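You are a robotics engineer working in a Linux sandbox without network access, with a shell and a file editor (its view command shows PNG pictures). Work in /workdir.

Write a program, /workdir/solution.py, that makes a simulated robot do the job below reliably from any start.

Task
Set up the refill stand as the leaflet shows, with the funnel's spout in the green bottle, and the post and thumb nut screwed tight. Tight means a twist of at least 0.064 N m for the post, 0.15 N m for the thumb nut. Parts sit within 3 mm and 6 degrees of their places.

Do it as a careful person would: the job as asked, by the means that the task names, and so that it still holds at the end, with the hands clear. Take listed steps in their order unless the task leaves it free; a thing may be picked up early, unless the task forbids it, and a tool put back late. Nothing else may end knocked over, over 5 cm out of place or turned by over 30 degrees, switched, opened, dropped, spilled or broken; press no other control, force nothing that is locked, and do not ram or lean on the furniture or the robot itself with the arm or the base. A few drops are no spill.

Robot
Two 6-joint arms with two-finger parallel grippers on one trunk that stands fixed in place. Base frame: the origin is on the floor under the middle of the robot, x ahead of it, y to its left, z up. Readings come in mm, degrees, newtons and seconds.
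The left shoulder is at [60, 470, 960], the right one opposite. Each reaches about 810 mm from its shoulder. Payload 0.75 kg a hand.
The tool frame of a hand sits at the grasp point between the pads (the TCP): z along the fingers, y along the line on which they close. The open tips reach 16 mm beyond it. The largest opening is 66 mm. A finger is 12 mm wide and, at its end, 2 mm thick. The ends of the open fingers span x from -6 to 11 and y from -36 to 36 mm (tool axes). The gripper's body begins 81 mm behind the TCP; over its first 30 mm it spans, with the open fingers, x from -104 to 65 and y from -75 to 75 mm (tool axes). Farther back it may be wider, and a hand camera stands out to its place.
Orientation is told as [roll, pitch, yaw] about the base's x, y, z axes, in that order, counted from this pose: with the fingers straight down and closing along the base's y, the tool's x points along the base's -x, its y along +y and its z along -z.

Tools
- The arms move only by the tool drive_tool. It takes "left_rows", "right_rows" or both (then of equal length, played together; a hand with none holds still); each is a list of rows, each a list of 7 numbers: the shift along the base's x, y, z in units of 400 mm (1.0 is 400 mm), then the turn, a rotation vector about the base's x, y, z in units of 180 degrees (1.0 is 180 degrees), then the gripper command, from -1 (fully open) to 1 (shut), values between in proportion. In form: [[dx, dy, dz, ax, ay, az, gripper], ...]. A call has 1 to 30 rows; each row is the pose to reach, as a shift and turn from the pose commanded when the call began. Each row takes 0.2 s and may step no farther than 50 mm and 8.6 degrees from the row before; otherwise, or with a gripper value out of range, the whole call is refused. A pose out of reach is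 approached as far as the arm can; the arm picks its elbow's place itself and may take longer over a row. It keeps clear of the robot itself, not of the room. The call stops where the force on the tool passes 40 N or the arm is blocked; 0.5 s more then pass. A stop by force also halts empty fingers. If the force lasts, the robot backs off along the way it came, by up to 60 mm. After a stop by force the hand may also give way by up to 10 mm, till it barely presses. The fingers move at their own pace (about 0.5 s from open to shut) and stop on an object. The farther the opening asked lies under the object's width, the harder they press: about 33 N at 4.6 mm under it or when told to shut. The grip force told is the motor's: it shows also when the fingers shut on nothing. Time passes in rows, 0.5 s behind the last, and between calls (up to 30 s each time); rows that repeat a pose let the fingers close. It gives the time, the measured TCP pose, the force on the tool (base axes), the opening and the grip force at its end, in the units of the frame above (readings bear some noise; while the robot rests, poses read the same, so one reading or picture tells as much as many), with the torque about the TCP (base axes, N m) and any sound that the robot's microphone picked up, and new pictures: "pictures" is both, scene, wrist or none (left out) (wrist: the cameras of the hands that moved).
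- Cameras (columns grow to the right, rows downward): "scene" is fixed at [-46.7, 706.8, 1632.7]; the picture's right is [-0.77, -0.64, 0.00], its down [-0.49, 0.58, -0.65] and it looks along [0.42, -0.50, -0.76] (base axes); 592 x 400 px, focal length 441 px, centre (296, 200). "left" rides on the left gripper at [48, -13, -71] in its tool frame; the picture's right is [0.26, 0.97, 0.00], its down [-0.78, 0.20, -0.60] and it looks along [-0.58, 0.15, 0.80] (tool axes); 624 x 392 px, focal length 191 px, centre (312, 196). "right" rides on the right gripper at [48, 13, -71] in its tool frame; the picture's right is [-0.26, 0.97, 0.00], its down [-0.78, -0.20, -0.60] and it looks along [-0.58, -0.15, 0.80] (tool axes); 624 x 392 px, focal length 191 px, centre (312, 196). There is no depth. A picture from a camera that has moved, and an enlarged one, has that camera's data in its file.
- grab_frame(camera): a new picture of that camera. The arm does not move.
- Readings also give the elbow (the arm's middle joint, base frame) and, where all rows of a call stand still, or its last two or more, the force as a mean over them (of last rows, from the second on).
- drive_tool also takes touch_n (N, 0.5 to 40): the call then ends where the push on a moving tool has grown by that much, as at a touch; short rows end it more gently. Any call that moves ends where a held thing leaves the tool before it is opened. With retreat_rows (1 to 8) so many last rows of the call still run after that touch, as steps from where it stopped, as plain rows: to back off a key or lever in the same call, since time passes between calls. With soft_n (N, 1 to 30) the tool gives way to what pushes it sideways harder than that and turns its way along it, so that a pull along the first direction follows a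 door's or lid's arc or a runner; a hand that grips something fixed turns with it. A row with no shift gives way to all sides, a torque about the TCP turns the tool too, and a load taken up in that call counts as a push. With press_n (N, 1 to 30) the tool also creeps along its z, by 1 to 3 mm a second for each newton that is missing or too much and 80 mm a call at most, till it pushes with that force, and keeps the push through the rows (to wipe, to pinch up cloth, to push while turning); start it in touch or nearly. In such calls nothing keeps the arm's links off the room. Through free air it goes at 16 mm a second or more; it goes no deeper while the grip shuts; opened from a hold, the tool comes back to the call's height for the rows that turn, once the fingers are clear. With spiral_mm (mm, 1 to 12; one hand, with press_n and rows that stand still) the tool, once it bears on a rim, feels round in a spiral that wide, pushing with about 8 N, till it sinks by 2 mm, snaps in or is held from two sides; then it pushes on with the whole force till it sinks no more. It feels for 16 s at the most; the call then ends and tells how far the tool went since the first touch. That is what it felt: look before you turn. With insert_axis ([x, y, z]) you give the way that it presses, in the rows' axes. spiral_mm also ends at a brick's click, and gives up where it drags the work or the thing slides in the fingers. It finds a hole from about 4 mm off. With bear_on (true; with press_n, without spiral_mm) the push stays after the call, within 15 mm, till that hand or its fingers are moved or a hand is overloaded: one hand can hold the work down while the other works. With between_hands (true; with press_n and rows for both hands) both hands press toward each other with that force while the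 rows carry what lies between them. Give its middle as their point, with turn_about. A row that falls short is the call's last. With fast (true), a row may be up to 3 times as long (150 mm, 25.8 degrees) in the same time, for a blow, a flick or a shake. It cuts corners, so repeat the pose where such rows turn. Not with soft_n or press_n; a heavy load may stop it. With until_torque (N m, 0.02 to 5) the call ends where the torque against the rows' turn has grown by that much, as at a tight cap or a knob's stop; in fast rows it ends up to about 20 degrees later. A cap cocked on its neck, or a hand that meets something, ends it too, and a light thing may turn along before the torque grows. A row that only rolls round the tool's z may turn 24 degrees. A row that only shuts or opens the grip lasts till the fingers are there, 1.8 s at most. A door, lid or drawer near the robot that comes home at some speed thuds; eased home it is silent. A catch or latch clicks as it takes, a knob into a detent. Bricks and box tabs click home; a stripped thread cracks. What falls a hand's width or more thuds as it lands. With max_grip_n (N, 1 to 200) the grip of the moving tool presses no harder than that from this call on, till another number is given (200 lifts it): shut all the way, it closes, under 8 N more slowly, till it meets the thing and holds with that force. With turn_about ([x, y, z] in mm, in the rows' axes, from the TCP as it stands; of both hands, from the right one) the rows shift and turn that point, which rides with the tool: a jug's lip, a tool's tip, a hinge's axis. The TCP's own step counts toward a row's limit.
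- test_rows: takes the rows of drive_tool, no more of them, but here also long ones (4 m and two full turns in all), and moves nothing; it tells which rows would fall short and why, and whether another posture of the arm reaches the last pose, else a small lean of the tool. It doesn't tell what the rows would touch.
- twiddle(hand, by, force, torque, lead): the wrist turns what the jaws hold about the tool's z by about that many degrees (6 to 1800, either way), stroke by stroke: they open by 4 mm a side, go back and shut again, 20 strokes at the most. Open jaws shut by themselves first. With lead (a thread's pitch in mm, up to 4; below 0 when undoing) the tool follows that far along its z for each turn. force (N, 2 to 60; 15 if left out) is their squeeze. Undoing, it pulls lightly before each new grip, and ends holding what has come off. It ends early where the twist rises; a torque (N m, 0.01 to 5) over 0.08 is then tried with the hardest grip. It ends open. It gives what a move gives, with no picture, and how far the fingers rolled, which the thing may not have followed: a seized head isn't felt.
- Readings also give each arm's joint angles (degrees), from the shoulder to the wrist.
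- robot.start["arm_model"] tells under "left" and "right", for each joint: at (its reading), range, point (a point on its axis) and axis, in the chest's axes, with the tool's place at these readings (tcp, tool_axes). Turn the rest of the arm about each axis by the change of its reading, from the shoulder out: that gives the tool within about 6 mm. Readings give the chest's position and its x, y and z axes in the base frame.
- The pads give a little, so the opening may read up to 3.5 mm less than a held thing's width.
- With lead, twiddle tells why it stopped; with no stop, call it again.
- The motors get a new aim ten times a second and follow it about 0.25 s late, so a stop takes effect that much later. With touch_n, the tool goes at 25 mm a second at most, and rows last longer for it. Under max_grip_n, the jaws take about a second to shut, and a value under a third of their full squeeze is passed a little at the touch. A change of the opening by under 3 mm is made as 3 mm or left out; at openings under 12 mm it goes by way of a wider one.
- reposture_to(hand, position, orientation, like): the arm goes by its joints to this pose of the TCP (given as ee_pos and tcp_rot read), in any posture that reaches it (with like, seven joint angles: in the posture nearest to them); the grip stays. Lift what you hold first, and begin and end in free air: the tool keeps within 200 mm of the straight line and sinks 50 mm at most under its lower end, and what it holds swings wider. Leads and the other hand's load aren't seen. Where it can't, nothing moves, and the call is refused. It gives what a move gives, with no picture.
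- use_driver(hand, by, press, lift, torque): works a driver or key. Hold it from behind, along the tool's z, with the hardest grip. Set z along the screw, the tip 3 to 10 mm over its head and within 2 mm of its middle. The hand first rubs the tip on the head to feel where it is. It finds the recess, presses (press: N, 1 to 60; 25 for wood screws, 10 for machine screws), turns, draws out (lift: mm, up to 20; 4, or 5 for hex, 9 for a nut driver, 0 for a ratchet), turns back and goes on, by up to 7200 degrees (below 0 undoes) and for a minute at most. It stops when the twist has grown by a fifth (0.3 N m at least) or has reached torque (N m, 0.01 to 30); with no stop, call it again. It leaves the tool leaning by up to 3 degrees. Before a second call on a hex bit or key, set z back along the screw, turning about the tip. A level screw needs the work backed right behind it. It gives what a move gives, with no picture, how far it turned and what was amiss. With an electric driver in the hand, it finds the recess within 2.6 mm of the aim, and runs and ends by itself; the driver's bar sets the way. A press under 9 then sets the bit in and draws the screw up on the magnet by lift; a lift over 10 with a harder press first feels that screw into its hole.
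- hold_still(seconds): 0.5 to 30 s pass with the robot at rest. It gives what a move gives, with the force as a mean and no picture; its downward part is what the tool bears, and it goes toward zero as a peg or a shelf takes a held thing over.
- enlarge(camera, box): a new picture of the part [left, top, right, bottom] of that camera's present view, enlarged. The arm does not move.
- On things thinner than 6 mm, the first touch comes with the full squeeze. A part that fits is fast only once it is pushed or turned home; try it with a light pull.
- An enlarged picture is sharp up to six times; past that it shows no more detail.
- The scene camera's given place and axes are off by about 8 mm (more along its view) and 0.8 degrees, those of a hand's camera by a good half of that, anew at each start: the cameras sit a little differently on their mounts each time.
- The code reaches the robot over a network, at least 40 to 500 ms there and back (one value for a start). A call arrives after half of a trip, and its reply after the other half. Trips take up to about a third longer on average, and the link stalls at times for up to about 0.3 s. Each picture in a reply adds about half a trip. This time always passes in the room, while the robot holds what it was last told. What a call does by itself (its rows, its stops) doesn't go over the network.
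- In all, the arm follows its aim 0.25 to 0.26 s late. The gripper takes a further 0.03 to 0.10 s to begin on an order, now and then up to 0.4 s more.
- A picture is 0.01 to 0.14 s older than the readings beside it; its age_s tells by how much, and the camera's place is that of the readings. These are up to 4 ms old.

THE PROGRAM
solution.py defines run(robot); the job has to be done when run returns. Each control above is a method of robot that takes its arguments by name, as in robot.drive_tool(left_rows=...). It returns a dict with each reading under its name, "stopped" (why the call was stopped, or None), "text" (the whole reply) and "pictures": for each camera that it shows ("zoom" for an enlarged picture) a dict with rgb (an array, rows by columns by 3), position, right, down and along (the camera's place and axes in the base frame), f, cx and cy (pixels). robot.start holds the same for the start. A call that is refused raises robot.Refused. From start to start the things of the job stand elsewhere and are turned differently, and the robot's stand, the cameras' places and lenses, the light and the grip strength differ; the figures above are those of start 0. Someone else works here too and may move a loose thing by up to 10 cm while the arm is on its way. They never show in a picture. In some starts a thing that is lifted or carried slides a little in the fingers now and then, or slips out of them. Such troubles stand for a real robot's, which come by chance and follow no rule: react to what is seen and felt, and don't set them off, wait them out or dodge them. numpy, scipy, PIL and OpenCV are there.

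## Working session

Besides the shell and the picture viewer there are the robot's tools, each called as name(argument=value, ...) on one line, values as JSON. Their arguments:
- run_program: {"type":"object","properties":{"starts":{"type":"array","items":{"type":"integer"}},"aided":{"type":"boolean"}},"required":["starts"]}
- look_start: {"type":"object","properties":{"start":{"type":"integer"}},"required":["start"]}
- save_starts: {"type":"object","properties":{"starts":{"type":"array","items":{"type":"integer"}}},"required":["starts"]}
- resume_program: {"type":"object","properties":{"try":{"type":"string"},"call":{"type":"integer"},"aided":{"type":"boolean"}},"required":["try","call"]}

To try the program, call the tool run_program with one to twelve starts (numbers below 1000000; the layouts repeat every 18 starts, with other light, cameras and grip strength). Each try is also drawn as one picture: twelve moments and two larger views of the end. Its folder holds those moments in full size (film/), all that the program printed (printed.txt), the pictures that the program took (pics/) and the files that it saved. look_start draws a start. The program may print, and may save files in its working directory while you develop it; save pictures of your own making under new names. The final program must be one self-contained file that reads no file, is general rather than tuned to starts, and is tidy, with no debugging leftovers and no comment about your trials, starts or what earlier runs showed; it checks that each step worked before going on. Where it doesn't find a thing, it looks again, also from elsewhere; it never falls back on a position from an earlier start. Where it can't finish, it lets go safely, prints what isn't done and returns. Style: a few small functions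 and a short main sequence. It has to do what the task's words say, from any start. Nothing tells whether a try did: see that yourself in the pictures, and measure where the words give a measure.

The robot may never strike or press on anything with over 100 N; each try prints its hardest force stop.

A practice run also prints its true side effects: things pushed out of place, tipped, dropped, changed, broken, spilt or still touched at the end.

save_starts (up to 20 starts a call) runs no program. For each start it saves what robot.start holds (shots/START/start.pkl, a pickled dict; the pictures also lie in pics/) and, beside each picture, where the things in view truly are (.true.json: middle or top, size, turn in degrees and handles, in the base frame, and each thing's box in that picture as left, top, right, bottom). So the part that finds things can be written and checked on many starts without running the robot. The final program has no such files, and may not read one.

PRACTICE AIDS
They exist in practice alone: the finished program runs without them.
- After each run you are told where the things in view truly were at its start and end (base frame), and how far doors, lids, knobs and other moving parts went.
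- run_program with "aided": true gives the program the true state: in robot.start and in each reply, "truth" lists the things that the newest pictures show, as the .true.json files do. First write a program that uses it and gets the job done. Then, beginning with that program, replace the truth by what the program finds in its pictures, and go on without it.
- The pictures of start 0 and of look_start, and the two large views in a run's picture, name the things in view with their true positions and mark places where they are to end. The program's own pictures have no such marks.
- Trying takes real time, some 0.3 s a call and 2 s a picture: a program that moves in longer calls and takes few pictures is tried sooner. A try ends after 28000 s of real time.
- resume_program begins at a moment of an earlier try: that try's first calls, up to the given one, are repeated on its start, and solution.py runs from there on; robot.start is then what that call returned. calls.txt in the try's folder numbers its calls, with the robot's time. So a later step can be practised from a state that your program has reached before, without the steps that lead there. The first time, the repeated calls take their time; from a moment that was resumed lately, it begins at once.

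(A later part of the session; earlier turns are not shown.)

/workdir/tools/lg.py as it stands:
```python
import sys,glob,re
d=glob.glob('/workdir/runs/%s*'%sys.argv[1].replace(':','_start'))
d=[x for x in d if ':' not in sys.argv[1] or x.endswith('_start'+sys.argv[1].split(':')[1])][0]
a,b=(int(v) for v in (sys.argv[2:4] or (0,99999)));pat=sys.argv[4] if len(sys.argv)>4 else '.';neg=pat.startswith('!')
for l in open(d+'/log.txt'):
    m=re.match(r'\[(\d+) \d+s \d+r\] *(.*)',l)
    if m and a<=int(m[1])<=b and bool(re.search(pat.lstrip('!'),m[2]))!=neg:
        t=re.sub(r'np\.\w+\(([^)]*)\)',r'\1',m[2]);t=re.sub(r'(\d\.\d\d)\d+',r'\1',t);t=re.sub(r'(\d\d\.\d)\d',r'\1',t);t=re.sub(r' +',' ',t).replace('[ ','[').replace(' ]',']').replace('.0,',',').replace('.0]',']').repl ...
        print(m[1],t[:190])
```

```bash
cd /workdir; cat src/b_shapes.py src/c_vision.py
```

```text
# ---------------------------------------------------------------- the shapes of the things and of the hand

TABLE, BOARD = 750., 6.
STUD, RECESS = -50., 28.


def lathe(*profile, x=0., y=0.):
    """A body of revolution; the profile is a run of (radius, height)."""
    return 'lathe', np.array([x, y, 0.]), np.array(profile, float)


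def box(x0, x1, y0, y1, z0, z1, bevel=0.5):
    return 'box', np.array([[x0, y0, z0], [x1, y1, z1]], float), bevel


SHAPES = {
    'post board': [box(-95, 95, -105, 105, 0, 6, 2.4),
                   lathe((12, 6), (10.4, 6), (10.4, 50.4), (7.4, 50.8), (7.4, 6), x=-45, y=65)],
    'funnel board': [box(-105, 105, -105, 105, 0, 6, 2.4),
                     lathe((22, 6), (20.2, 6), (20.2, 61.3), (15.4, 61.3), (15.4, 6), x=55, y=60)],
    'leaflet': [box(0, 1.5, -210, 210, 0, 297)],
    'foot': [box(-85, 85, -50, 50, 0, 16, 1.8),
             lathe((6, 16.5), (3.9, 16.5), (3.9, 29.3), (3, 30.3), (0, 30.3), x=STUD),
             lathe((40, 16), (31.3, 16), (29.8, 14.5), (29.8, 10), (0, 10), x=RECESS)],
    'post': [lathe((0, 0), (6, 0), (6, 143.4), (5.4, 144), (4, 144), (4, 165), (3, 166), (0, 166))],
    'sleeve': [lathe((6.5, 0), (11, 0), (11, 117.4), (10.4, 118), (7.5, 118), (6.5, 117), (6.5, 0))],
    'cup': [lathe((0, 0), (28, 0), (29, 1), (29, 23.3), (28.3, 24), (20.9, 24), (19.6, 22.7), (19.6, 4), (0, 4))],
    'bottle': [lathe((0, 0), (17, 0), (19, 2), (19, 78.5), (18.6, 79.9), (9.7, 80.2), (9.7, 92), (7.9, 91.7),
                     (7.9, 70), (0, 70))],
    'ring arm': [lathe((6.4, 0), (13.3, 0), (14, 0.7), (14, 29.4), (13.4, 30), (6.4, 29.5), (6.4, 0)),
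                 lathe((15.5, 0), (23, 0), (23, 10), (15.5, 10), (15.5, 0), x=RECESS - STUD),
                 box(12, 57, -8, 8, 0, 11.3)],
    'thumb nut': [lathe((4.3, 0), (14, 0), (14, 13.2), (13.2, 14), (5.1, 14), (4.3, 13.2), (4.3, 0))],
    'funnel': [lathe((0, 0), (3.8, 0), (4.6, 22), (14.8, 38), (14.8, 46), (16.8, 46), (29, 70), (29, 84),
                     (26.6, 83.5), (26.6, 70.3), (13, 48), (0, 30))],
    'strainer': [lathe((0, 0), (25, 0), (26.1, 1.1), (26.1, 9.5), (29, 9.5), (29, 21), (25, 21), (23.9, 19.9),
                       (23.9, 2), (22, 2), (22, 1), (0, 1))],
    'lid': [lathe((0, 0), (23.3, 0), (23.3, 7.4), (29, 7.4), (29, 9.4), (28.6, 9.8), (6.7, 9.8), (6.7, 17.2), (9, 17.2),
                  (9, 27), (8, 28), (0, 28))],
}
BOARDS = 'post board', 'funnel board'

FINGER_EDGES = np.array([[(-1.6, -0.07, 16), (-23, 5.85, -45)], [(-1.6, -0.07, 16), (8.4, 0, 16.1)],
                         [(8.15, 2.03, 16), (14.2, 15.11, -14)]])
FINGER = [np.array([(-2, 0, 16), (8.5, 0, 16), (8.5, 2, 16), (-2, 2, 16), (-23.5, 5.8, -46), (15.5, 17, -18),
                    (17.5, 5, -46), (-17, 5, -70), (17.5, 5, -62)]),
          np.array([(15.5, 16, -16), (17.5, 30, -24), (18.5, 38, -32), (18.5, 39, -42), (18.5, 30, -62),
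                    (17.5, 5, -62), (-17, 5, -70), (-17, 35, -38)])]
PALM = [np.array(list(itertools.product(*span)), float) for span in (
    [(-24, 34), (-76, 76), (-101, -78)], [(-115, 0), (-25, 25), (-140, -93)], [(30, 66), (-26, 26), (-90, -63)],
    [(-40, 40), (-40, 40), (-230, -95)])]


def surface(shape, step):
    """Points all over a shape, about step apart."""
    out = []
    for kind, a, b in shape:
        if kind == 'box':
            out += itertools.product(*(np.linspace(lo, hi, int((hi - lo) / step) + 2) for lo, hi in a.T))
            continue
        for p, q in zip(b, b[1:]):
            for r, z in np.linspace(p, q, int(norm(q - p) / step) + 1, endpoint=False):
                around = np.linspace(0, 2 * np.pi, 4 * int(1.6 * r / step + 1), endpoint=False)
                out += list(a + np.c_[r * np.cos(around), r * np.sin(around), z + 0 * around])
    return np.array(out)


SKIN = {name: surface(shape, 20 if name == 'leaflet' else 8) for name, shape in SHAPES.items()}


# ---------------------------------------------------------------- edges in pictures

def lathe_edges(profile, eye, step):
    run = np.diff(profile, axis=0)
    length = norm(run, axis=1)
    normal = run[:, ::-1] * [1, -1] / length[:, None]
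    away, toward = np.hypot(eye[0], eye[1]) + 1e-6, np.arctan2(eye[1], eye[0])
    out = []
    for k, (r, z) in enumerate(profile):
        a = np.linspace(0, 2 * np.pi, max(10, int(2 * np.pi * r / step)) * (r > 0), endpoint=False)
        sides = normal[max(k - 1, 0):k + 1]
        facing = np.outer(away * np.cos(a - toward) - r, sides[:, 0]) + (eye[2] - z) * sides[:, 1] > 0
        outline = facing[:, 0] != facing[:, -1]
        keep = outline | (facing.all(1) & (sides[0] @ sides[-1] < 0.9))
        c, s, (wide, high) = np.cos(a[keep]), np.sin(a[keep]), sides.mean(0) * 0.2
        out.append(np.c_[r * c, r * s, z + 0 * c, -s, c, 0 * c, wide * c, wide * s, high + 0 * c, outline[keep]])
    for k, (nr, nz) in enumerate(normal):
        c = (nr * profile[k, 0] + nz * (profile[k, 1] - eye[2])) / (nr * away) if nr > 0.05 else 2
        if abs(c) < 1:
            n = int(length[k] / step) + 1
            r, z = (profile[k] + np.outer((np.arange(n) + 0.5) / n, run[k])).T
            for a in toward + np.arccos(c) * np.array([-1, 1]):
                radial = np.array([np.cos(a), np.sin(a), 0])
                rest = np.r_[(radial * run[k, 0] + UP * run[k, 1]) / length[k], (radial * nr + UP * nz) * 0.2, 1]
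                out.append(np.c_[np.outer(r, radial) + np.outer(z, UP), np.tile(rest, (n, 1))])
    return np.vstack(out)


def box_edges(corners, bevel, eye, step):
    out = [np.zeros((0, 10))]
    for along, a, b in itertools.product(range(3), (0, 1), (0, 1)):
        i, j = (along + 1) % 3, (along + 2) % 3
        p, sign, bulge = np.zeros((3, 3))
        sign[i], sign[j], p[i], p[j] = 2 * a - 1, 2 * b - 1, corners[a, i], corners[b, j]
        p -= sign * bevel
        sight = (eye - p) * sign
        if (sight[i] > 0) != (sight[j] > 0):
            lo, hi = corners[:, along] + [bevel + 1, -bevel - 1]
            n = int(abs(hi - lo) / step) + 1
            bulge[i], bulge[j] = abs(sight[j]), abs(sight[i])
            points = np.tile(p + sign * bulge * bevel / norm(bulge), (n, 1))
            points[:, along] = lo + (hi - lo) * (np.arange(n) + 0.5) / n
            out.append(np.c_[points, np.tile(np.r_[np.eye(3)[along], sign * 0.8, 1], (n, 1))])
    return np.vstack(out)


def edges(name, eye, step):
    """A thing's edges as seen from eye. A row holds a point, its tangent, a hair outward and 1 for an outline."""
    return np.vstack([lathe_edges(b, eye - a, step) + np.r_[a, np.zeros(7)] if kind == 'lathe'
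                      else box_edges(a, b, eye, step) for kind, a, b in SHAPES[name]])


def lathe_hit(profile, eye, rays):
    best = np.full(len(rays), np.inf)
    flat, cross = (rays[:, :2] ** 2).sum(1), rays[:, :2] @ eye[:2]
    near = np.nonzero(eye[:2] @ eye[:2] - cross ** 2 / flat < profile[:, 0].max() ** 2)[0]
    if len(near):
        flat, cross, dz = flat[near, None], cross[near, None], rays[near, 2:]
        (r0, z0), (widen, rise) = profile[:-1].T, np.diff(profile, axis=0).T
        rise = np.where(rise == 0, 0.01, rise)
        slope = widen / rise
        at = r0 + slope * (eye[2] - z0)
        A, B, C = flat - (slope * dz) ** 2, cross - at * slope * dz, eye[:2] @ eye[:2] - at ** 2
        root = B * B - A * C
        t = (-B + np.sqrt(np.abs(root)) * np.array([-1, 1])[:, None, None]) / A
        share = (eye[2] + t * dz - z0) / rise
        t[(root < 0) | (share < 0) | (share > 1) | (t < 0)] = np.inf
        best[near] = t.min((0, 2))
    return best


def first_hit(name, T, eye, rays):
    """How far along each ray, in ray lengths, the thing at pose T is first met."""
    eye, rays = apply(inv(T), eye), rays @ T[:3, :3]
    rays, best = np.where(np.abs(rays) < 1e-9, 1e-9, rays), np.inf
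    for kind, a, b in SHAPES[name]:
        if kind == 'box':
            core = a + np.array([[0.4], [-0.4]]) * b - [[0, 0, 0], [0, 0, 6 * (name == 'foot')]]
            t = (core[:, None] - eye) / rays
            enter, leave = t.min(0).max(1), t.max(0).min(1)
            best = np.minimum(best, np.where((enter < leave) & (enter > 0), enter, np.inf))
        else:
            best = np.minimum(best, lathe_hit(b, eye - a, rays))
    return best


def sample(image, uv):
    uv = uv.astype(np.float32)
    return cv2.remap(image, uv[..., 0], uv[..., 1], cv2.INTER_LINEAR, borderMode=cv2.BORDER_REPLICATE)


class Picture:
    """A hand camera's picture, with the motor angles at which it was taken."""

    def __init__(self, shot, side, motors):
        self.rgb, self.side, self.motors = shot['rgb'], side, motors
        self.soft = cv2.GaussianBlur(np.sqrt(self.rgb.astype(np.float32) + 6) * 16, (0, 0), 0.7)
        self.f, self.centre = shot['f'], np.array([shot['cx'], shot['cy']]) - 0.5
        self.size = np.array(self.rgb.shape[1::-1])
        self.free, self.shares = np.ones(self.rgb.shape[:2], np.uint8), None

    def pixels(self, local):
        return self.centre + self.f * local[..., :2] / np.maximum(local[..., 2:], 1e-3)

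    def shows(self, uv, margin=3):
        inside = ((uv > margin) & (uv < self.size - 1 - margin)).all(-1)
        at = np.clip(uv, 0, self.size - 1).round().astype(int)
        return inside & (self.free[at[..., 1], at[..., 0]] > 0)

    def mask_fingers(self, mount, gap):
        for side, hull in itertools.product((-1, 1), FINGER):
            uv = self.pixels(apply(inv(mount), (hull + [0, gap / 2, 0]) * [1, side, 1]))
            cv2.fillConvexPoly(self.free, cv2.convexHull(np.clip(uv, -2e4, 2e4).round().astype(np.int32)), 0)
        self.free = cv2.erode(self.free, np.ones((3, 3), np.uint8), iterations=2 + int(self.f / 300))
        return self

    def peaks(self, uv, normal, reach):
        """Where, within reach pixels across each edge point, the colour steps, and how clearly; a mesh counts little."""
        line = uv[:, None] + normal[:, None] * np.arange(-reach - 1, reach + 2)[:, None]
        along = normal[:, None, ::-1] * [1, -1] * (2.5 if self.f > 330 else 1)
        colour = sum(sample(self.soft, line + k * along) for k in range(-2, 3)) / 5
        step = colour[:, 2:] - colour[:, :-2]
        grey = step.mean(2, keepdims=True)
        strength = np.sqrt(grey[..., 0] ** 2 + 2 * ((step - grey) ** 2).sum(2)) * self.shows(line[:, 1:-1], 1)
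        a, b, c = strength[:, :-2], strength[:, 1:-1], strength[:, 2:]
        peak = (b > a) & (b >= c) & (a > 0) & (c > 0)
        offset = np.arange(1 - reach, reach) + 0.5 * (a - c) / np.minimum(a - 2 * b + c, -1e-6) * peak
        weight = peak * np.clip((b - 2.5) / 10, 0, 1) * (0.6 + 0.4 * np.minimum(b / 60, 1))
        crowd = cv2.boxFilter(weight, -1, (25, 1), normalize=False, borderType=cv2.BORDER_CONSTANT)
        return offset, weight / np.maximum(1, crowd / 2.7) ** 3


def visible_edges(pic, camera, name, world):
    """The edges of a thing that a picture should show, and their normals in it; world holds all poses."""
    T, eye = world[name], camera[:3, 3]
    e = edges(name, apply(inv(T), eye), max(0.6, 4 * norm(eye - apply(T, SKIN[name].mean(0))) / pic.f))
    local = inv(camera) @ T
    p = apply(local, e[:, :3])
    e = e[(p[:, 2] > 15) & pic.shows(pic.pixels(p))]
    for other in world:
        if len(e):
            rays = apply(T, e[:, :3] + e[:, 6:9]) - eye
            e = e[first_hit(other, world[other], eye, rays) > 1 - 0.5 / norm(rays, axis=1)]
    d = pic.pixels(apply(local, e[:, :3] + 0.1 * e[:, 3:6])) - pic.pixels(apply(local, e[:, :3]))
    return e, d[:, ::-1] * [1, -1] / (norm(d, axis=1, keepdims=True) + 1e-9)


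def finger_outline(pic, mount, gap):
    """Points on the fingers' outlines, their pixels and their outward normals there."""
    line = np.repeat([0, 1, 2], (30, 8, 20))
    share = np.r_[np.linspace(.06, .94, 30), np.linspace(.2, .8, 8), np.linspace(.08, .92, 20)][:, None]
    run = (FINGER_EDGES[:, 1] - FINGER_EDGES[:, 0])[line]
    outward = np.array([(-.3, -1, 0), (0, -.5, 1), (1, 1, 0)])[line]
    P, run, outward = (np.vstack([v * [1, -1, 1], v])
                       for v in (FINGER_EDGES[line, 0] + run * share + [0, gap / 2, 0], run, outward))
    uv, ahead, out = (pic.pixels(apply(inv(mount), P + d)) for d in (0, run / 100, outward))
    normal = (ahead - uv)[:, ::-1] * [1, -1]
    return P, uv, normal * (np.sign((normal * (out - uv)).sum(1)) / norm(normal, axis=1))[:, None]


def find_mount(pics, gap, nominal):
    """The camera's true pose in the tool frame, from the open fingers, and the share of their outline found."""
    P, _, normal = finger_outline(pics[0], nominal, gap)
    shifts = np.mgrid[-12:13, -12:13, -12:13].reshape(3, -1).T
    uv, grey = pics[0].pixels(apply(inv(nominal), P - shifts[:, None])), pics[0].soft.mean(2)
    contrast = sample(grey, uv + 2 * normal) - sample(grey, uv - 2 * normal)
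    d = np.r_[shifts[np.clip(contrast, -25, 25).sum(1).argmax()], 0., 0, 0]
    for width in (1., .6, .4, .3, .2, .2):
        seen = []
        for pic in pics:
            P, uv, normal = finger_outline(pic, nudge(nominal, d), gap)
            offset, w = pic.peaks(uv, normal, 20)
            w = w * np.exp(-0.5 * (offset / np.hypot(width * pic.f / 90, 0.7)) ** 2)
            ok, place = w.sum(1) > 0.2, (uv * normal).sum(1) + (w * offset).sum(1) / (w.sum(1) + 1e-9)
            seen.append((pic, P[ok], normal[ok], place[ok]))
        d = least_squares(lambda v: np.concatenate([v / [3, 3, 3, .3, .3, .3]] + [
            (pic.pixels(apply(inv(nudge(nominal, v)), P)) * n).sum(1) - at for pic, P, n, at in seen]),
            d, loss='soft_l1').x
    return nudge(nominal, d), len(seen[0][1]) / len(uv)
```

```bash
cd /workdir; cat src/d_belief.py src/f_find.py
```

```text
# ---------------------------------------------------------------- where the things and the hands truly are

LIKE, SURE = 0.45, 0.62
WANDER = np.array([.6, .6, .6, .13, .13, .13])
ARM_SPREAD = np.r_[1.5, 1.5, 1.5, 3.5, 2, 4, .4, 1.5, 2.5, 2.5, 6, 6, 5, .4, .4, 1.5, WANDER]


def true_tool(side, motors, errors):
    """The tool's pose at these motor angles, and how it moves with the arm's errors.

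    The errors are the joints' offsets, their sag, the base's shift and lean, the hand's length and a local rest."""
    load = jacobian(side, motors)[1]
    q = motors + errors[:6] + load * np.r_[0, errors[6:10], 0]
    J, T = jacobian(side, q)[0], forward(side, q)
    base = carry(np.eye(6)[:, :5], T[:3, 3] - SHOULDER[side])
    B = np.c_[J, (J * load)[:, 1:5], base, np.r_[T[:3, 2], 0, 0, 0], np.eye(6)]
    return nudge(T, B[:, 10:] @ errors[10:]), B


class Belief:
    """A Kalman filter over both arms' errors and the poses of all things; a thing may ride on a hand or a thing."""

    def __init__(self):
        spreads = {**{side: ARM_SPREAD for side in SHOULDER}, **{name: np.ones(6) for name in SHAPES}}
        ends = np.cumsum([len(s) for s in spreads.values()])
        self.slot = {name: np.arange(end - len(s), end) for (name, s), end in zip(spreads.items(), ends)}
        self.x, self.P = np.zeros(ends[-1]), np.diag(np.concatenate(list(spreads.values())) ** 2)
        self.anchor, self.motors, self.mount, self.looked_at = {}, {}, {}, {}

    def __contains__(self, name):
        return name in SHOULDER or name in self.anchor and self.anchor[name][0] in (None, *SHOULDER, *self.anchor)

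    def __getitem__(self, name):
        return self.locate(name)[0]

    def world(self):
        return {name: self[name] for name in self.anchor if name in self}

    def locate(self, name, motors=None):
        """The pose of a thing or a hand, and how it moves with the state."""
        J, k = np.zeros((6, len(self.x))), self.slot[name]
        if name in SHOULDER:
            T, J[:, k] = true_tool(name, self.motors[name] if motors is None else motors, self.x[k])
            return T, J
        if name not in self.anchor:
            raise Trouble('the %s is not found' % name, name)
        parent, local = self.anchor[name]
        base, J = self.locate(parent) if parent else (np.eye(4), J)
        T = base @ nudge(local, self.x[k])
        J = carry(J, T[:3, 3] - base[:3, 3])
        J[:, k] = np.kron(np.eye(2), base[:3, :3])
        return T, J

    def family(self, name):
        """A thing and all that ride on it."""
        return [name] + [n for n, (parent, _) in self.anchor.items() if parent == name]

    def camera(self, pic):
        (T, J), mount = self.locate(pic.side, pic.motors), self.mount[pic.side]
        return T @ mount, carry(J, T[:3, :3] @ mount[:3, 3])

    def put(self, name, T, spread, parent=None):
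        """Starts a thing anew at T; the spread is along and about its parent's axes."""
        k = self.slot[name]
        self.anchor[name] = parent, inv(self[parent]) @ T if parent else T
        self.x[k] = self.P[k] = self.P[:, k] = 0
        self.loosen(name, spread)

    def move(self, name, T):
        """Moves a thing, and what rides on it, without changing how sure its pose is."""
        parent, local = self.anchor[name]
        self.x[self.slot[name]] = between(local, inv(self[parent]) @ T if parent else T)

    def strays(self, name, spread):
        """The six ways in which a thing may stray by this spread; in a hand, it turns about the pads."""
        parent, local = self.anchor.get(name, (None, None))
        return carry(np.diag(spread), local[:3, 3] - 8 * UP if parent in SHOULDER else np.zeros(3))

    def loosen(self, name, spread):
        k, ways = self.slot[name][-6:], self.strays(name, spread)
        self.P[np.ix_(k, k)] += ways @ ways.T

    def state(self):
        return self.x.copy(), self.P.copy(), dict(self.anchor)

    def restore(self, state):
        self.x, self.P, self.anchor = state[0].copy(), state[1].copy(), dict(state[2])

    def age(self, side):
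        """Lets an arm's local error wander by as much as the arm has moved since its last look."""
        k, moved = self.slot[side][-6:], norm(self.motors[side] - self.looked_at.get(side, 0))
        kept = 0.97 * np.exp(-moved / 50)
        self.x[k] *= kept
        self.P[k] *= kept
        self.P[:, k] *= kept
        self.loosen(side, WANDER * np.sqrt(1 - kept ** 2))
        self.looked_at[side] = self.motors[side]

    def motors_for(self, side, T):
        """The motor angles that truly bring the tool to T."""
        errors, q = self.x[self.slot[side]], inverse(side, T)
        B = true_tool(side, q - errors[:6], errors)[1]
        q = inverse(side, nudge(T, -B[:, 10:] @ errors[10:])) - errors[:6]
        return q - jacobian(side, q)[1] * np.r_[0, errors[6:10], 0]


def middle(belief, name):
    return apply(belief[name], SKIN[name].mean(0))


class Trace:
    """A thing's edges in one picture, with the colour steps near each."""

    def __init__(self, belief, pic, name, world, camera):
        self.pic, self.name = pic, name
        self.e, self.normal = visible_edges(pic, camera[0], name, world)
        if len(self.e):
            self.at, D, self.scale = self.project(belief.locate(name), camera)
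            self.doubt = np.sqrt(((D @ belief.P) * D).sum(1).mean()) / self.scale

    def project(self, thing, camera):
        """How far along their normals the edges lie, how that moves with the state, and the pixels per mm."""
        (T, J), (C, Jc) = thing, camera
        P = apply(T, self.e[:, :3])
        local = apply(inv(C), P)
        z, self.uv = local[:, 2:], self.pic.pixels(local)
        d = self.pic.f / z * np.c_[self.normal, -(self.normal * local[:, :2]).sum(1) / z[:, 0]] @ C[:3, :3].T
        D = np.c_[d, np.radians(np.cross(P - T[:3, 3], d))] @ (J - carry(Jc, T[:3, 3] - C[:3, 3]))
        return (self.uv * self.normal).sum(1), D, self.pic.f / np.median(z)

    def gather(self, width):
        offset, self.weight = self.pic.peaks(self.uv, self.normal, int(min(2.5 * width * self.scale, 62)) + 12)
        self.place, self.width = self.at[:, None] + offset, width

    def pull(self, belief, camera, narrowing):
        """The normal equations by which the colour steps pull on the state."""
        at, D, scale = self.project(belief.locate(self.name), camera)
        width, miss = max(0.2, self.width * narrowing) * scale, self.place - at[:, None]
        w = self.weight * np.exp(-0.5 * (miss / np.hypot(width, 0.7)) ** 2)
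        total = w.sum(1) + 1e-9
        self.found = total / (total + 0.15)
        W = self.found * (0.5 + 0.5 * self.e[:, 9]) / (0.25 + 0.25 * width ** 2) / max(1, len(at) / 50)
        return D.T @ (D * W[:, None]), D.T @ (W * (w * miss).sum(1) / total)


def fit(belief, pics, names, widest=16):
    """Updates the belief till the things' edges lie on the pictures'; gives each one's share of outline found."""
    prior, info = belief.x.copy(), np.linalg.inv(belief.P)
    for stage in range(5):
        world, cameras = belief.world(), {p: belief.camera(p) for p in pics}
        traces = [t for t in (Trace(belief, p, n, world, cameras[p]) for p in pics for n in names) if len(t.e) > 5]
        for t in traces:
            t.gather(min(1.3 * t.doubt + 0.3, widest) / 3 ** stage)
        last = all(t.width < 0.5 for t in traces)
        for narrowing in np.geomspace(1, 0.33, 5):
            H, g, cameras = info.copy(), info @ (prior - belief.x), {p: belief.camera(p) for p in pics}
            for t in traces:
                dH, dg = t.pull(belief, cameras[t.pic], narrowing)
                H, g = H + dH, g + dg
            belief.x += np.linalg.solve(H, g) * (1 if last else 1.3)
        if last:
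            break
    belief.P = np.linalg.inv(H)
    found = {n: np.concatenate([t.found[t.e[:, 9] > 0] for t in traces if t.name == n] + [[]]) for n in names}
    return {n: f.mean() for n, f in found.items() if len(f) >= 15}


def observe(belief, pics, names, widest=16):
    """Like fit, but what does not look as it should is left out of the update."""
    before, names = belief.state(), [n for n in names if n in belief]
    scores = fit(belief, pics, names, widest)
    good = [n for n in scores if scores[n] > LIKE]
    if len(good) < len(scores):
        belief.restore(before)
        scores.update(fit(belief, pics, good, widest))
    return scores


def evidence(belief, pics, name):
    """How many more of a thing's edge points, inner ones too, are found in the pictures than are missed."""
    total = 0
    for pic in pics:
        trace = Trace(belief, pic, name, belief.world(), belief.camera(pic))
        if len(trace.e):
            trace.gather(0.4)
            trace.pull(belief, belief.camera(pic), 0.5)
            total += (trace.found - 0.5).sum()
    return total


def turn_over(belief, name):
    T = belief[name] @ pose(SKIN[name][:, 2].max() * UP, ry(180))
    belief.put(name, T, np.full(6, 1.5), belief.anchor[name][0])


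def proves_flipped(belief, pics, name):
    """The cup and the strainer have much the same outline either way up; turns one over if its inner edges say so."""
    if name in ('cup', 'strainer'):
        start, before = belief.state(), evidence(belief, pics, name)
        turn_over(belief, name)
        if fit(belief, pics, [name], 3).get(name, 0) > SURE and evidence(belief, pics, name) > before + 2:
            note('FLIPPED', name, before, evidence(belief, pics, name))
            return True
        belief.restore(start)
    return False


def likeness(belief, scores, name, unseen=0):
    """How well a thing and those that ride on it look as they should."""
    shares = [scores[n] for n in belief.family(name) if n in scores]
    return (np.mean(shares) + shares[0]) / 2 if shares else unseen


def search(belief, pics, name, spread):
    """Fits a thing from several starts round its believed pose. Gives the best score and state; changes nothing."""
    start, best, ways = belief.state(), (-1, None), belief.strays(name, spread).T[np.greater(spread, 3)]
    for seed in [np.zeros(6), *ways, *-ways]:
        if best[0] < 0.72:
            belief.loosen(name, spread)
            belief.x[belief.slot[name]] += 1.3 * seed
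            score = likeness(belief, fit(belief, pics, belief.family(name), 6), name)
            best = max(best, (score, belief.state()), key=lambda b: b[0])
            belief.restore(start)
    return best


# ---------------------------------------------------------------- finding the things

# Mean and spread of log(red / green), log(blue / green) and log(brightness).
TINTS = {'wood': (.37, -.85, 4.5, .055, .2, .3), 'board': (-.11, 0, 4.6, .03, .03, .25),
         'teal': (-.23, -.07, 4.5, .06, .04, .3), 'black': (.02, -.09, 3.5, .08, .08, .3),
         'grey': (0, -.08, 4.25, .04, .04, .22), 'white': (.03, -.14, 4.95, .04, .05, .3),
         'glare': (0, -.03, 5.5, .05, .15, .12), 'red': (.74, -.19, 4.4, .2, .1, .45),
         'yellow': (.19, -.9, 4.8, .055, .35, .5), 'green': (-.45, -.67, 4.1, .15, .17, .4),
         'brass': (.29, -1.1, 3.85, .09, .25, .27), 'blue': (-.4, .35, 4.2, .12, .12, .5)}
LOOKS = {'post board': ['board'], 'funnel board': ['board'], 'leaflet': ['white', 'glare'], 'foot': ['teal'],
         'post': ['grey', 'white', 'glare', 'black'], 'sleeve': ['black'], 'cup': ['yellow'], 'bottle': ['green'],
         'ring arm': ['red'], 'thumb nut': ['yellow', 'glare', 'brass'], 'funnel': ['white', 'glare', 'grey'],
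         'strainer': ['blue'], 'lid': ['grey']}
# The ways in which things rest, as they are laid out and, besides, after a fall.
RESTS = {'leaflet': [ry(29)], 'bottle': [ry(0), ry(90)], 'funnel': [ry(0), ry(71)], 'thumb nut': [ry(0), ry(22)]}
FALLEN = {'post': [ry(90)], 'sleeve': [ry(90)], 'cup': [ry(90), ry(180)], 'thumb nut': [ry(90)], 'funnel': [ry(180)],
          'strainer': [ry(90), ry(180)], 'lid': [ry(138.5), ry(180)],
          'ring arm': [ry(pitch) @ turn([roll, 0, 0]) for pitch, roll in ((-6.6, 90), (-6.6, -90), (12.9, 180))]}
YAWS = {'leaflet': range(-30, 31, 3), 'foot': range(0, 360, 6), 'ring arm': range(0, 360, 8),
        **{board: range(-120, -59, 4) for board in BOARDS}}
REGIONS = {'post board': ((240, 560), (-450, -150)), 'funnel board': ((240, 560), (0, 350)),
           'leaflet': ((500, 800), (-150, 400))}
WORKTOP = (190, 680), (-600, 460)


def floor_at(belief, places):
    """The height of the table, a board or the foot under each place."""
    height = np.full(np.shape(places)[:-1], TABLE)
    for slab in filter(belief.__contains__, (*BOARDS, 'foot')):
        corner = SHAPES[slab][0][1][1]
        height[(np.abs(apply(inv(belief[slab]), places)) < corner)[..., :2].all(-1)] = TABLE + corner[2]
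    return height


def grid(x, y, step):
    return np.mgrid[x[0]:x[1] + 0.1:step, y[0]:y[1] + 0.1:step, 0:1].reshape(3, -1).T


def read(pic, camera, image, points, unseen=0):
    """An image's values where the picture shows these points."""
    uv = pic.pixels(apply(inv(camera), points)).reshape(-1, 2)
    values, shown = np.full((len(uv),) + image.shape[2:], unseen, np.float32), np.nonzero(pic.shows(uv))[0]
    for k in range(0, len(shown), 30000):
        values[shown[k:k + 30000]] = sample(image, uv[None, shown[k:k + 30000]])[0]
    return values.reshape(points.shape[:-1] + image.shape[2:])


def tint_shares(pic, camera):
    """How likely each pixel is to have each tint. The table and the boards tell the camera's colour cast."""
    r, g, b = np.log(cv2.GaussianBlur(pic.rgb.astype(np.float32), (0, 0), 0.9) + 8).transpose(2, 0, 1)
    x, tints = np.dstack([r - g, b - g, (r + g + b) / 3]), np.array(list(TINTS.values()), np.float32)
    top = read(pic, camera, x, grid((250, 500), (-450, 350), 6) + TABLE * UP)
    for width in (2, 1.5, 1):
        miss = top[:, None] - tints[:2, :3]
        w = np.exp(-0.5 * ((miss / tints[:2, 3:] / width) ** 2).sum(2))[..., None] / tints[:2, 3:] ** 2
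        cast = (w * miss).sum((0, 1)) / (w.sum((0, 1)) + 10 / tints[1, 3:] ** 2)
        x, top = x - cast, top - cast
    like = np.array([np.exp(-0.5 * (((x - t[:3]) / t[3:]) ** 2).sum(2)) for t in tints])
    return dict(zip(TINTS, like / (like.sum(0) + 0.02)))


class Clues:
    """What a wide picture tells of one thing: where its colour is, and where edges are."""

    def __init__(self, belief, pic, name):
        self.belief, self.pic, self.name, self.camera = belief, pic, name, belief.camera(pic)[0]
        pic.shares = pic.shares or tint_shares(pic, self.camera)
        size = np.ptp(SKIN[name], axis=0).max()
        self.step, blur = 3 + size / 35, 1 + size / 140
        self.blinds = {n: T for n, T in belief.world().items() if n != 'leaflet' and name in GRIPS}
        self.colour = sum(pic.shares[t] for t in LOOKS[name])
        if name == 'post':
            self.blob = 1.5 * np.maximum(0, cv2.blur(self.colour, (7, 7)) - cv2.blur(self.colour, (35, 35)))
        else:
            self.blob = self.colour * (1 - 0.7 * cv2.blur(self.colour, (int(size * 2),) * 2))
        soft = cv2.GaussianBlur(pic.soft, (0, 0), blur)
        gv, gu = np.gradient(3 * soft - 2 * soft.mean(2, keepdims=True), axis=(0, 1))
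        doubled = np.dstack([(gu * gu - gv * gv).mean(2), 2 * (gu * gv).mean(2)])
        strength = norm(doubled, axis=2, keepdims=True) + 1e-6
        self.edges = doubled / strength * np.minimum(np.sqrt(strength) * blur / 7, 1)

    def at(self, image, points, unseen=0):
        return read(self.pic, self.camera, image, points, unseen)

    def places(self, rest):
        """Where, over the table and before the leaflet, the thing's middle may be."""
        places, eye, shares = grid(*REGIONS.get(self.name, WORKTOP), self.step), self.camera[:3, 3], self.pic.shares
        height = SKIN[self.name] @ rest[2]
        places[:, 2] = TABLE
        if self.name not in REGIONS:
            places[:, 2] = floor_at(self.belief, places)
            top = cv2.blur(shares['wood'] + shares['board'] + shares['teal'], (61, 61))
            places = places[self.at(top, places, 1) > 0.2] + UP * (height.mean() - height.min())
            places = places[self.at(cv2.dilate(self.blob, np.ones((11, 11))), places) > 0.25]
            if 'leaflet' in self.belief:
                return places[first_hit('leaflet', self.belief['leaflet'], eye, places - eye) > 1.03]
            return places
        return places + UP * (height.mean() - height.min())

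    def guesses(self, rests):
        """Poses in which the thing would cover most of its colour."""
        middle, out = SKIN[self.name].mean(0), []
        body, sign = SKIN[self.name][np.linspace(0, len(SKIN[self.name]) - 1, 50).astype(int)], np.ones(50)
        if self.name == 'leaflet':
            body = np.array(list(itertools.product([0], np.linspace(-228, 228, 16), (-18, 14, 50))))
            sign = np.where((np.abs(body[:, 1]) < 210) & (body[:, 2] > 0), 1., -1.)
        for rest in rests:
            places, found = self.places(rest), []
            yaws = YAWS.get(self.name, range(0, 360, 12) if abs(rest[2, 2]) < 0.99 else [0])
            for R in (rz(yaw) @ rest for yaw in yaws if len(places)):
                cover = self.at(self.blob, places[:, None] + (body - middle) @ R.T, 0.15) @ sign
                for _ in range(2 if len(yaws) > 1 else 10):
                    k = cover.argmax()
                    found.append((cover[k], pose(places[k] - R @ middle, R)))
                    cover[norm(places - places[k], axis=1) < 25] = 0
            out += [T for cover, T in sorted(found, key=lambda f: -f[0])[:40] if cover > 0.5 * max(f[0] for f in found)]
        return out

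    def beside(self, e, way):
        """Points just outside (way 1) or inside (way -1) of these edges."""
        return e[:, :3] + way * e[:, 6:9] / norm(e[:, 6:9], axis=1, keepdims=True) * self.step / 1.5

    def support(self, T, shifts):
        """The sum of how well edges and colour bear out the thing's edges, for each shift of T; and their weight."""
        e, normal = visible_edges(self.pic, self.camera, self.name, {**self.blinds, self.name: T})
        weight, outline = 0.4 + 0.6 * e[:, 9], e[e[:, 9] > 0]
        doubled = np.c_[normal[:, 0] ** 2 - normal[:, 1] ** 2, 2 * normal.prod(1)] * weight[:, None]
        inside, outside = (self.at(self.colour, apply(T, self.beside(outline, way)) + shifts) for way in (-1, 1))
        along = (self.at(self.edges, apply(T, e[:, :3]) + shifts) * doubled).sum((1, 2))
        if not len(outline):
            return 0 * along, weight.sum()
        return 0.6 * along + 0.4 * (inside * (1 - 0.6 * outside)).mean(1) * weight.sum(), weight.sum()

    def inner_colour(self, T):
        """How much of the thing's colour there is at each point just inside its outline."""
        e = visible_edges(self.pic, self.camera, self.name, {**self.blinds, self.name: T})[0]
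        return self.at(self.colour, apply(T, self.beside(e[e[:, 9] > 0], -1)))


def clues(belief, pics, name):
    return [Clues(belief, pic, name) for pic in pics]


def rank(views, guesses, reach=3, parts=2):
    """The guessed poses, each shifted by a few steps to where it fits best, with their scores; the likeliest first."""
    span = -reach * views[0].step, reach * views[0].step
    shifts, tried, ranked = grid(span, span, views[0].step / parts)[:, None], [], []
    for T in guesses:
        if all(np.abs(between(T, G) / [8, 8, 4, 1, 1, 1]).max() > 1 for G in tried):
            tried.append(T)
            votes = [view.support(T, shifts) for view in views]
            score = sum(v[0] for v in votes) / (sum(v[1] for v in votes) + 10)
            ranked.append((score.max(), shift(T, shifts[score.argmax(), 0])))
    return sorted(ranked, key=lambda r: -r[0])


def refine_post(belief, views, T):
    """The best pose near that of the lying post: turned a little or end for end, level or propped on what is under it."""
    skin, centre = SKIN['post'], SKIN['post'].mean(0)
    others = cKDTree(np.vstack([apply(P, SKIN[n]) for n, P in belief.world().items() if n not in BOARDS]))
    for yaws in (-4, 0, 4), (-1.5, 0, 1.5, 180), (0, 180):
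        options = []
        for yaw in yaws:
            poses = [pose(apply(T, centre), rz(yaw) @ T[:3, :3] @ ry(pitch)) @ pose(-centre) for pitch in range(-8, 9)]
            lifts = [(floor_at(belief, points) - points[:, 2]).max() for points in (apply(P, skin) for P in poses)]
            options += poses[8], shift(poses[np.argmin(lifts)], min(lifts) * UP)
        score, T = max(((score - 0.1 * (others.query(apply(P, skin * UP))[0].min() < 4), P)
                        for score, P in rank(views, options, 4, 4)), key=lambda r: r[0])
    return score, T


def tie(belief, pics, name):
    """Brings the errors of the arm that took the pictures roughly into line with a thing that the other arm found."""
    (T, J), (C, Jc) = belief.locate(name), belief.camera(pics[0])
    score, seen = rank(clues(belief, pics, name), [T], 7)[0]
    D = (J - carry(Jc, T[:3, 3] - C[:3, 3]))[:2]
    note('tie', score, (seen - T)[:2, 3])
    belief.x += belief.P @ D.T @ np.linalg.solve(D @ belief.P @ D.T, (seen - T)[:2, 3]) * (score > 0.33)
    observe(belief, pics, [name], 5)


def grown(name, T, by):
    """A thing's skin at pose T, moved outward from its middle."""
    outward = SKIN[name] - SKIN[name].mean(0)
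    return apply(T, SKIN[name] + by * outward / norm(outward, axis=1, keepdims=True))


def rest_spread(belief, name, T):
    """How far a thing may be off a guess: little in height and lean where it stands on a level floor."""
    if name in BOARDS or abs(T[2, 2]) > 0.99 and not np.ptp(floor_at(belief, grown(name, T, 6))):
        return [30, 30, 0.3, 0.3, 0.3, 8]
    return [30, 30, 3, 8, 8, 8]


def overlaps(belief, name):
    """Whether a part would take up the room of another thing, or lie within one."""
    world, around = {n: T for n, T in belief.world().items() if n != name}, [rz(a)[:, 0] for a in range(0, 360, 60)]
    others = np.vstack([apply(T, SKIN[n]) for n, T in world.items()])
    gaps = cKDTree(others[others[:, 2] > TABLE + BOARD + 3]).query(apply(belief[name], SKIN[name]))[0]
    return (gaps < 4.5).mean() > 0.3 or any(
        first_hit(n, T, middle(belief, name), np.array(around)).max() < 60 for n, T in world.items())


def plausible(belief, views, name):
    """1 for a thing that has its colour; less where it lacks it, and for a part that would be sunk into the floor."""
    colour, core = np.concatenate([view.inner_colour(belief[name]) for view in views]), grown(name, belief[name], -3)
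    sunk = (np.minimum(floor_at(belief, core), TABLE + BOARD) - core[:, 2]).max() * (name in GRIPS)
    return min(1, 0.6 + 2 * colour.sum() / max(1, len(colour))) * np.interp(sunk, [1.5, 4.5], [1, 0.78])


def find(belief, pics, name, hints=(), fallen=False):
    """Searches the pictures for a thing, round the hinted poses first, and puts it into the belief if it is found."""
    belief.anchor.pop(name, None)
    start, best, views = belief.state(), (0.5 + 0.05 * fallen, None), clues(belief, pics, name)
    for T in hints:
        belief.put(name, T, np.full(6, 0.5))
        share, state = search(belief, pics, name, [2, 2, 3.5, 7, 7, 3] if fallen else [1.5, 1.5, 2, 1.5, 1.5, 3])
        belief.restore(state)
        note('hint', name, share, plausible(belief, views, name))
        best = max(best, (share * plausible(belief, views, name), state), key=lambda b: b[0])
        belief.restore(start)
    rests, to_beat = RESTS.get(name, [ry(0)]) + FALLEN.get(name, []) * fallen, best[0] + 0.07 * bool(best[1])
    settled = best[0] > SURE + (0.06 if fallen else -0.08)
    ranked = [] if settled else rank(views, [T for view in views for T in view.guesses(rests)])
    if name == 'post':
        ranked = sorted((refine_post(belief, views, T) if abs(T[2, 2]) < 0.1 else (score, T) for score, T in ranked[:8]),
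                        key=lambda r: -r[0])
    for score, T in ranked[:4 + 4 * fallen]:
        if score > max(0.33, 0.85 * ranked[0][0]):
            belief.put(name, T, rest_spread(belief, name, T))
            share = likeness(belief, fit(belief, pics, belief.family(name), 3 + np.ptp(SKIN[name], axis=0).max() / 50), name)
            share *= min(1, 0.5 + score) * plausible(belief, views, name)
            if share > max(best[0], to_beat) and not (name in GRIPS and overlaps(belief, name)):
                best = share, belief.state()
            belief.restore(start)
    belief.restore(best[1] or start)
    if best[1] and fallen:
        proves_flipped(belief, pics, name)
    note('find', name, np.array([r[0] for r in ranked[:4]]), round(best[0], 2))
    return best[0] * bool(best[1])
```

```bash
cd /workdir; python3 tools/lg.py 044:129 36 75 '!TEXT' | cut -c1-220 | head -120; cat t71.py; cat t72.py; cat dev.py; cat tools/looks.py
```

```text
41 find post board [0.58 0.57 0.57 0.56] 0.77
41 find foot [0.67 0.59 0.58 0.57] 0.78
41 tie 0.62 [-7.86 -7.86]
41 find leaflet [0.73 0.7 0.7 0.7] 0.79
41 find cup [0.81 0.51 0.41 0.37] 0.78
41 find bottle [0.81 0.76 0.75 0.41] 0.69
41 find strainer [0.78 0.6 0.41 0.4] 0.75
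41 hint funnel 0.28 0.91
41 find funnel [0.76 0.71 0.33 0.32] 0.75
41 find lid [0.57 0.25 0.23 0.22] 0.68
41 hint post 0.67 1.00
41 hint post 0.10 0.97
41 hint post 0.10 1.00
41 find post [] 0.67
41 find sleeve [0.77 0.77 0.76 0.76] 0.84
41 find ring arm [0.82 0.77 0.68 0.64] 0.78
41 find thumb nut [0.69 0.63 0.62 0.62] 0.80
41 funnel board err [-0.86 1.21 -0.06] tilt 0.8/0 yaw -83.8/-84.0 [280, 171, 781] @ 38
41 post board err [-2.87 -0.87 0.88] tilt 0.2/0 yaw -83.8/-84.0 [292, -317, 775] @ 41
41 foot err [-1.84 0.56 -0.65] tilt 0.0/0 yaw 167.8/168.0 [296, -90, 765] @ 41
41 cup err [-1.24 1.74 -2.22] tilt 7.5/10 yaw -4.2/-167.0 [247, 281, 767] @ 41
41 bottle err [-2.24 1.53 -0.36] tilt 0.3/0 yaw 8.0/-74.0 [326, 208, 802] @ 41
41 strainer err [-2.43 1.35 0.62] tilt 1.2/0 yaw -1.8/137.0 [267, 83, 766] @ 41
41 funnel err [-2.52 1.21 -0.03] tilt 0.6/0 yaw -1.3/-116.0 [362, 78, 798] @ 41
41 lid err [-1.87 1.15 0.29] tilt 0.0/0 yaw 4.3/82.0 [241, 194, 770] @ 41
41 post err [-3.2 -1.29 -0.01] tilt 0.4/0 yaw -83.6/-84.0 [352, -265, 839] @ 41
41 sleeve err [-3.4 -1.92 0.01] tilt 0.3/0 yaw -0.3/-84.0 [363, -364, 815] @ 41
41 ring arm err [-2.37 -0.84 0.3] tilt 2.3/0 yaw 82.8/83.0 [285, -246, 771] @ 41
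41 thumb nut err [-3.04 -1.64 -1.13] tilt 7.6/0 yaw 136.0/124.0 [272, -406, 763] @ 41
42 CHECKPOINT survey table 42
42 STEP position foot
42 awkward 0.00
42 foot err [-1.84 0.56 -0.65] tilt 0.0/0 yaw 167.8/168.0 [296, -90, 765] @ 42
43 CHECKPOINT position foot 43
43 STEP mount post
43 sits post [-41.2 160.8 -13.1] 0.41 108.5
43 plan post (5.62, 'right') 0.00 12 None
48 look right {postB:.77 foot:.82 funnel:.63 post:.74 sleeve:.84 ringarm:.72}
52 look right {postB:.78 foot:.77 funnel:.65 post:.75 sleeve:.84 ringarm:.73}
59 look right {postB:.77 foot:.76 post:.69 sleeve:.84 ringarm:.69}
59 in hand [5.95 0.17 146.7] [-0.05 -0.01 -1.] 6.60
59 place 2.85
63 look right {funnelB:.76 postB:.77 foot:.84 bottle:.79 strainer:.62 funnel:.67 post:.77 sleeve:.81 ringarm:.79}
67 look right {funnelB:.76 postB:.77 foot:.83 bottle:.77 strainer:.70 funnel:.67 post:.76 sleeve:.82 ringarm:.80}
75 lined up 1.00 [-5.81 -6.31 24.6] 0.18 [0. 0. 0.]
from dev import *
import os
def profile(B,pics,name):
    st=B.state();out=[];side=B.anchor[name][0];T0=B[name];e0=evidence(B,pics,name)
    for h in (6,0,-5,-10,-15,-20):
        B.put(name,shift(T0,h*UP),[1.5,1,2,1,1.5,1],side);sc=fit(B,pics,[name],3).get(name,0)
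        out.append('%3.0f@%.0f'%(evidence(B,pics,name)-e0,(inv(T0)@B[name])[2,3]));B.restore(st)
    return '%.0f | '%e0+' '.join(out)
for run in ['044:129','044:127','044:121','044:118','042:117','044:128']:
    k=0
    for l in sorted(glob.glob(rundir(run)+'/look*.pkl')):
        n=int(l[-8:-4]);B,pics,d=load_look(run,n)
        if B.anchor.get('post',[0])[0]=='right' and k<4:
            k+=1;print(run,n,d['gap'],'%.1f'%(inv(B['right'])@B['post'])[2,3],profile(B,pics,'post'))
        if k>=4: break
from dev import *
import re
for run in sorted(glob.glob('runs/04[24]_*')+glob.glob('runs/037_*')):
    if not glob.glob(run+'/log.txt'): continue
    L=open(run+'/log.txt').read().split('\n');out=[]
    for i,l in enumerate(L):
        m=re.search(r'plan ([a-z ]+) \(.*\) ([\d.]+) [\d.]+ (None|relay)',l)
        if m: name=m[1];lean=float(m[2]);rel=m[3]
        m=re.search(r'in hand \[(.*?)\] \[(.*?)\] ([\d.]+)',l)
        if m and rel=='None':
            p=np.array(m[1].split(),float);z=np.array(m[2].split(),float);w=GRIPS[name][0][1]
            h=z@(np.array([2.5,0,max(8,19-w/2)])-p);d=min((h-g[0] for g in GRIPS[name][:-1]),key=abs)
            out.append('%s%+.0f'%(name[:2],d)+('!' if float(m[3])<w-4.5 else ''))
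        if 'left the tool' in l: out.append('SLIP')
    print(run[5:8],run[14:],' '.join(out))
import pickle,sys,json,glob,time
for _f in sorted(glob.glob('/workdir/src/*.py')): exec(compile(open(_f).read(),_f,'exec'))
np.set_printoptions(precision=2,suppress=True,linewidth=170)
SH={'stand foot':'foot','spacer sleeve':'sleeve','ring arm':'ring arm','bottle cup':'cup','refill bottle':'bottle','funnel lid':'lid','thumb nut':'thumb nut','post board':'post board','funnel board':'funnel board','funnel':'funnel','post':'post','strainer':'strainer','refill stand leaflet':'leaflet'}
def truth_pose(t):
    if 'leaflet' in t['name']:
        R=rz(t['yaw']+90);return pose(np.r_[t['centre'][:2],750]+R@[-94,0,0],R@ry(29))
    R=rz(t['yaw']);off=np.array([43.5 if t['name']=='ring arm' else 0,0,t['size'][2]/2])
    p=np.array(t['centre'])-R@off
    if not t['tilt']: p[2]=t['foot_top_z'][0]
    return pose(p,R)
def draw(pic,cam,world,sc=2,names=None):
    im=cv2.resize(pic.rgb,None,fx=sc,fy=sc,interpolation=cv2.INTER_CUBIC)
    for n in names or world:
        e,_=visible_edges(pic,cam,n,world)
        for uv,o in zip(pic.pixels(apply(inv(cam)@world[n],e[:,:3])),e[:,9]):
            cv2.circle(im,tuple(((uv+.5)*sc*16-8).round().astype(int).tolist()),10,(255,0,255) if o else (0,255,255),-1,cv2.LINE_AA,4)
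    return im
def save(path,ims,cols=2):
    h=max(i.shape[0] for i in ims);w=max(i.shape[1] for i in ims)
    M=np.zeros((h*((len(ims)+cols-1)//cols),w*cols,3),np.uint8)
    for k,i in enumerate(ims): M[k//cols*h:k//cols*h+i.shape[0],k%cols*w:k%cols*w+i.shape[1]]=i
    cv2.imwrite(path,M[...,::-1])
def loadpic(f):
    d=json.load(open(f[:-4]+'.json'));d['rgb']=cv2.imread(f)[...,::-1].copy();return Picture(d)
SURVEY=(18,20,22,23,24,26,29,31,33,34)
def survey_log(s): return pickle.load(open(f'/workdir/runs/013_start{s}/log.pkl','rb'))
def layout(s):
    TR={}
    for f in glob.glob(f'/workdir/shots/{s%18}/pics/*.true.json'):
        d=json.load(open(f));d=d if isinstance(d,list) else d.get('things') or list(d.values())[0]
        for t in d:
            if t['name'] in SH and 'size' in t: TR[SH[t['name']]]=t
    return TR
def rundir(run): return sorted(glob.glob(f'/workdir/runs/{run.replace(":","_start")}*'),key=len)[0]
def load_look(run,n,when='after'):
    d=pickle.load(open(f'{rundir(run)}/look{n:04d}.pkl','rb'));B=Belief();B.restore(d[when]);B.motors=d['motors'];B.mount=d['mount']
    pics=[Picture(dict(p,rgb=cv2.imdecode(p['rgb'],1)),d['side'],d['q']).mask_fingers(B.mount[d['side']],d['gap']) for p in d['pics']]
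    return B,pics,d
def load_views(f):
    d=pickle.load(open(f,'rb'))
    return d,[Picture(dict(p,rgb=cv2.imdecode(p['rgb'],1)),d['side'],p['q']).mask_fingers(d['mount'][d['side']],d['gap']) for p in d['pics']]
def ideal(s,parts=True):
    B=Belief();TR=layout(s)
    for n,t in TR.items():
        if n in BOARDS+('leaflet',) or parts: B.put(n,truth_pose(t),[1]*6)
    for side in SHOULDER: B.motors[side]=inverse(side,parking(side))
    return B
def seat_of(B,name):
    mate,x,z,_=SEATS[name];return B[mate]@pose([x,0,z])
def ideal(s,parts=True):
    B=Belief();TR=layout(s)
    if s%18==0: TR['funnel board']=dict(name='funnel board',centre=[440,185,781],yaw=-90,size=[210,210,62],tilt=0,foot_top_z=[750])
    for n,t in TR.items():
        if n in BOARDS+('leaflet',) or parts: B.put(n,truth_pose(t),[1]*6)
    for side in SHOULDER: B.motors[side]=inverse(side,parking(side))
    return B
import sys;sys.path.insert(0,'/workdir')
from dev import *
# usage: looks.py rundir call[:which] ...   (which: w wide, z zoom)
run=sys.argv[1];ims=[]
for a in sys.argv[2:]:
    n,_,w=a.partition(':');B,pics,d=load_look(run,int(n))
    for p in ([pics[0]] if w=='w' else pics[1:] if w=='z' else pics):
        im=draw(p,B.camera(p)[0],B.world(),1);cv2.putText(im,n,(5,20),0,.7,(255,255,255),2);ims.append(im)
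if len(ims)>4: ims=[cv2.resize(i,None,fx=.8,fy=.8,interpolation=cv2.INTER_AREA) for i in ims]
save('/workdir/v/a.png',ims,2 if len(ims)<=4 else 3)
```

```bash
cd /workdir; export OMP_NUM_THREADS=1; python3 tools/looks.py 044:129 59 63 67:z; python3 tools/lg.py 044:129 52 80 | cut -c1-260 | head -60
```

```text
52 look right {postB:.78 foot:.77 funnel:.65 post:.75 sleeve:.84 ringarm:.73}
59 look right {postB:.77 foot:.76 post:.69 sleeve:.84 ringarm:.69}
59 in hand [5.95 0.17 146.7] [-0.05 -0.01 -1.] 6.60
59 place 2.85
63 look right {funnelB:.76 postB:.77 foot:.84 bottle:.79 strainer:.62 funnel:.67 post:.77 sleeve:.81 ringarm:.79}
67 look right {funnelB:.76 postB:.77 foot:.83 bottle:.77 strainer:.70 funnel:.67 post:.76 sleeve:.82 ringarm:.80}
75 lined up 1.00 [-5.81 -6.31 24.6] 0.18 [0. 0. 0.]
76 down [-6.08 -4.34 25.1] [2.9, 1.7, 14.3] 1
79 look right {funnelB:.78 postB:.79 foot:.83 bottle:.80 strainer:.65 funnel:.68 post:.77 sleeve:.83 ringarm:.81}
79 seen [-1.75 -2.04 23] 1.20
```

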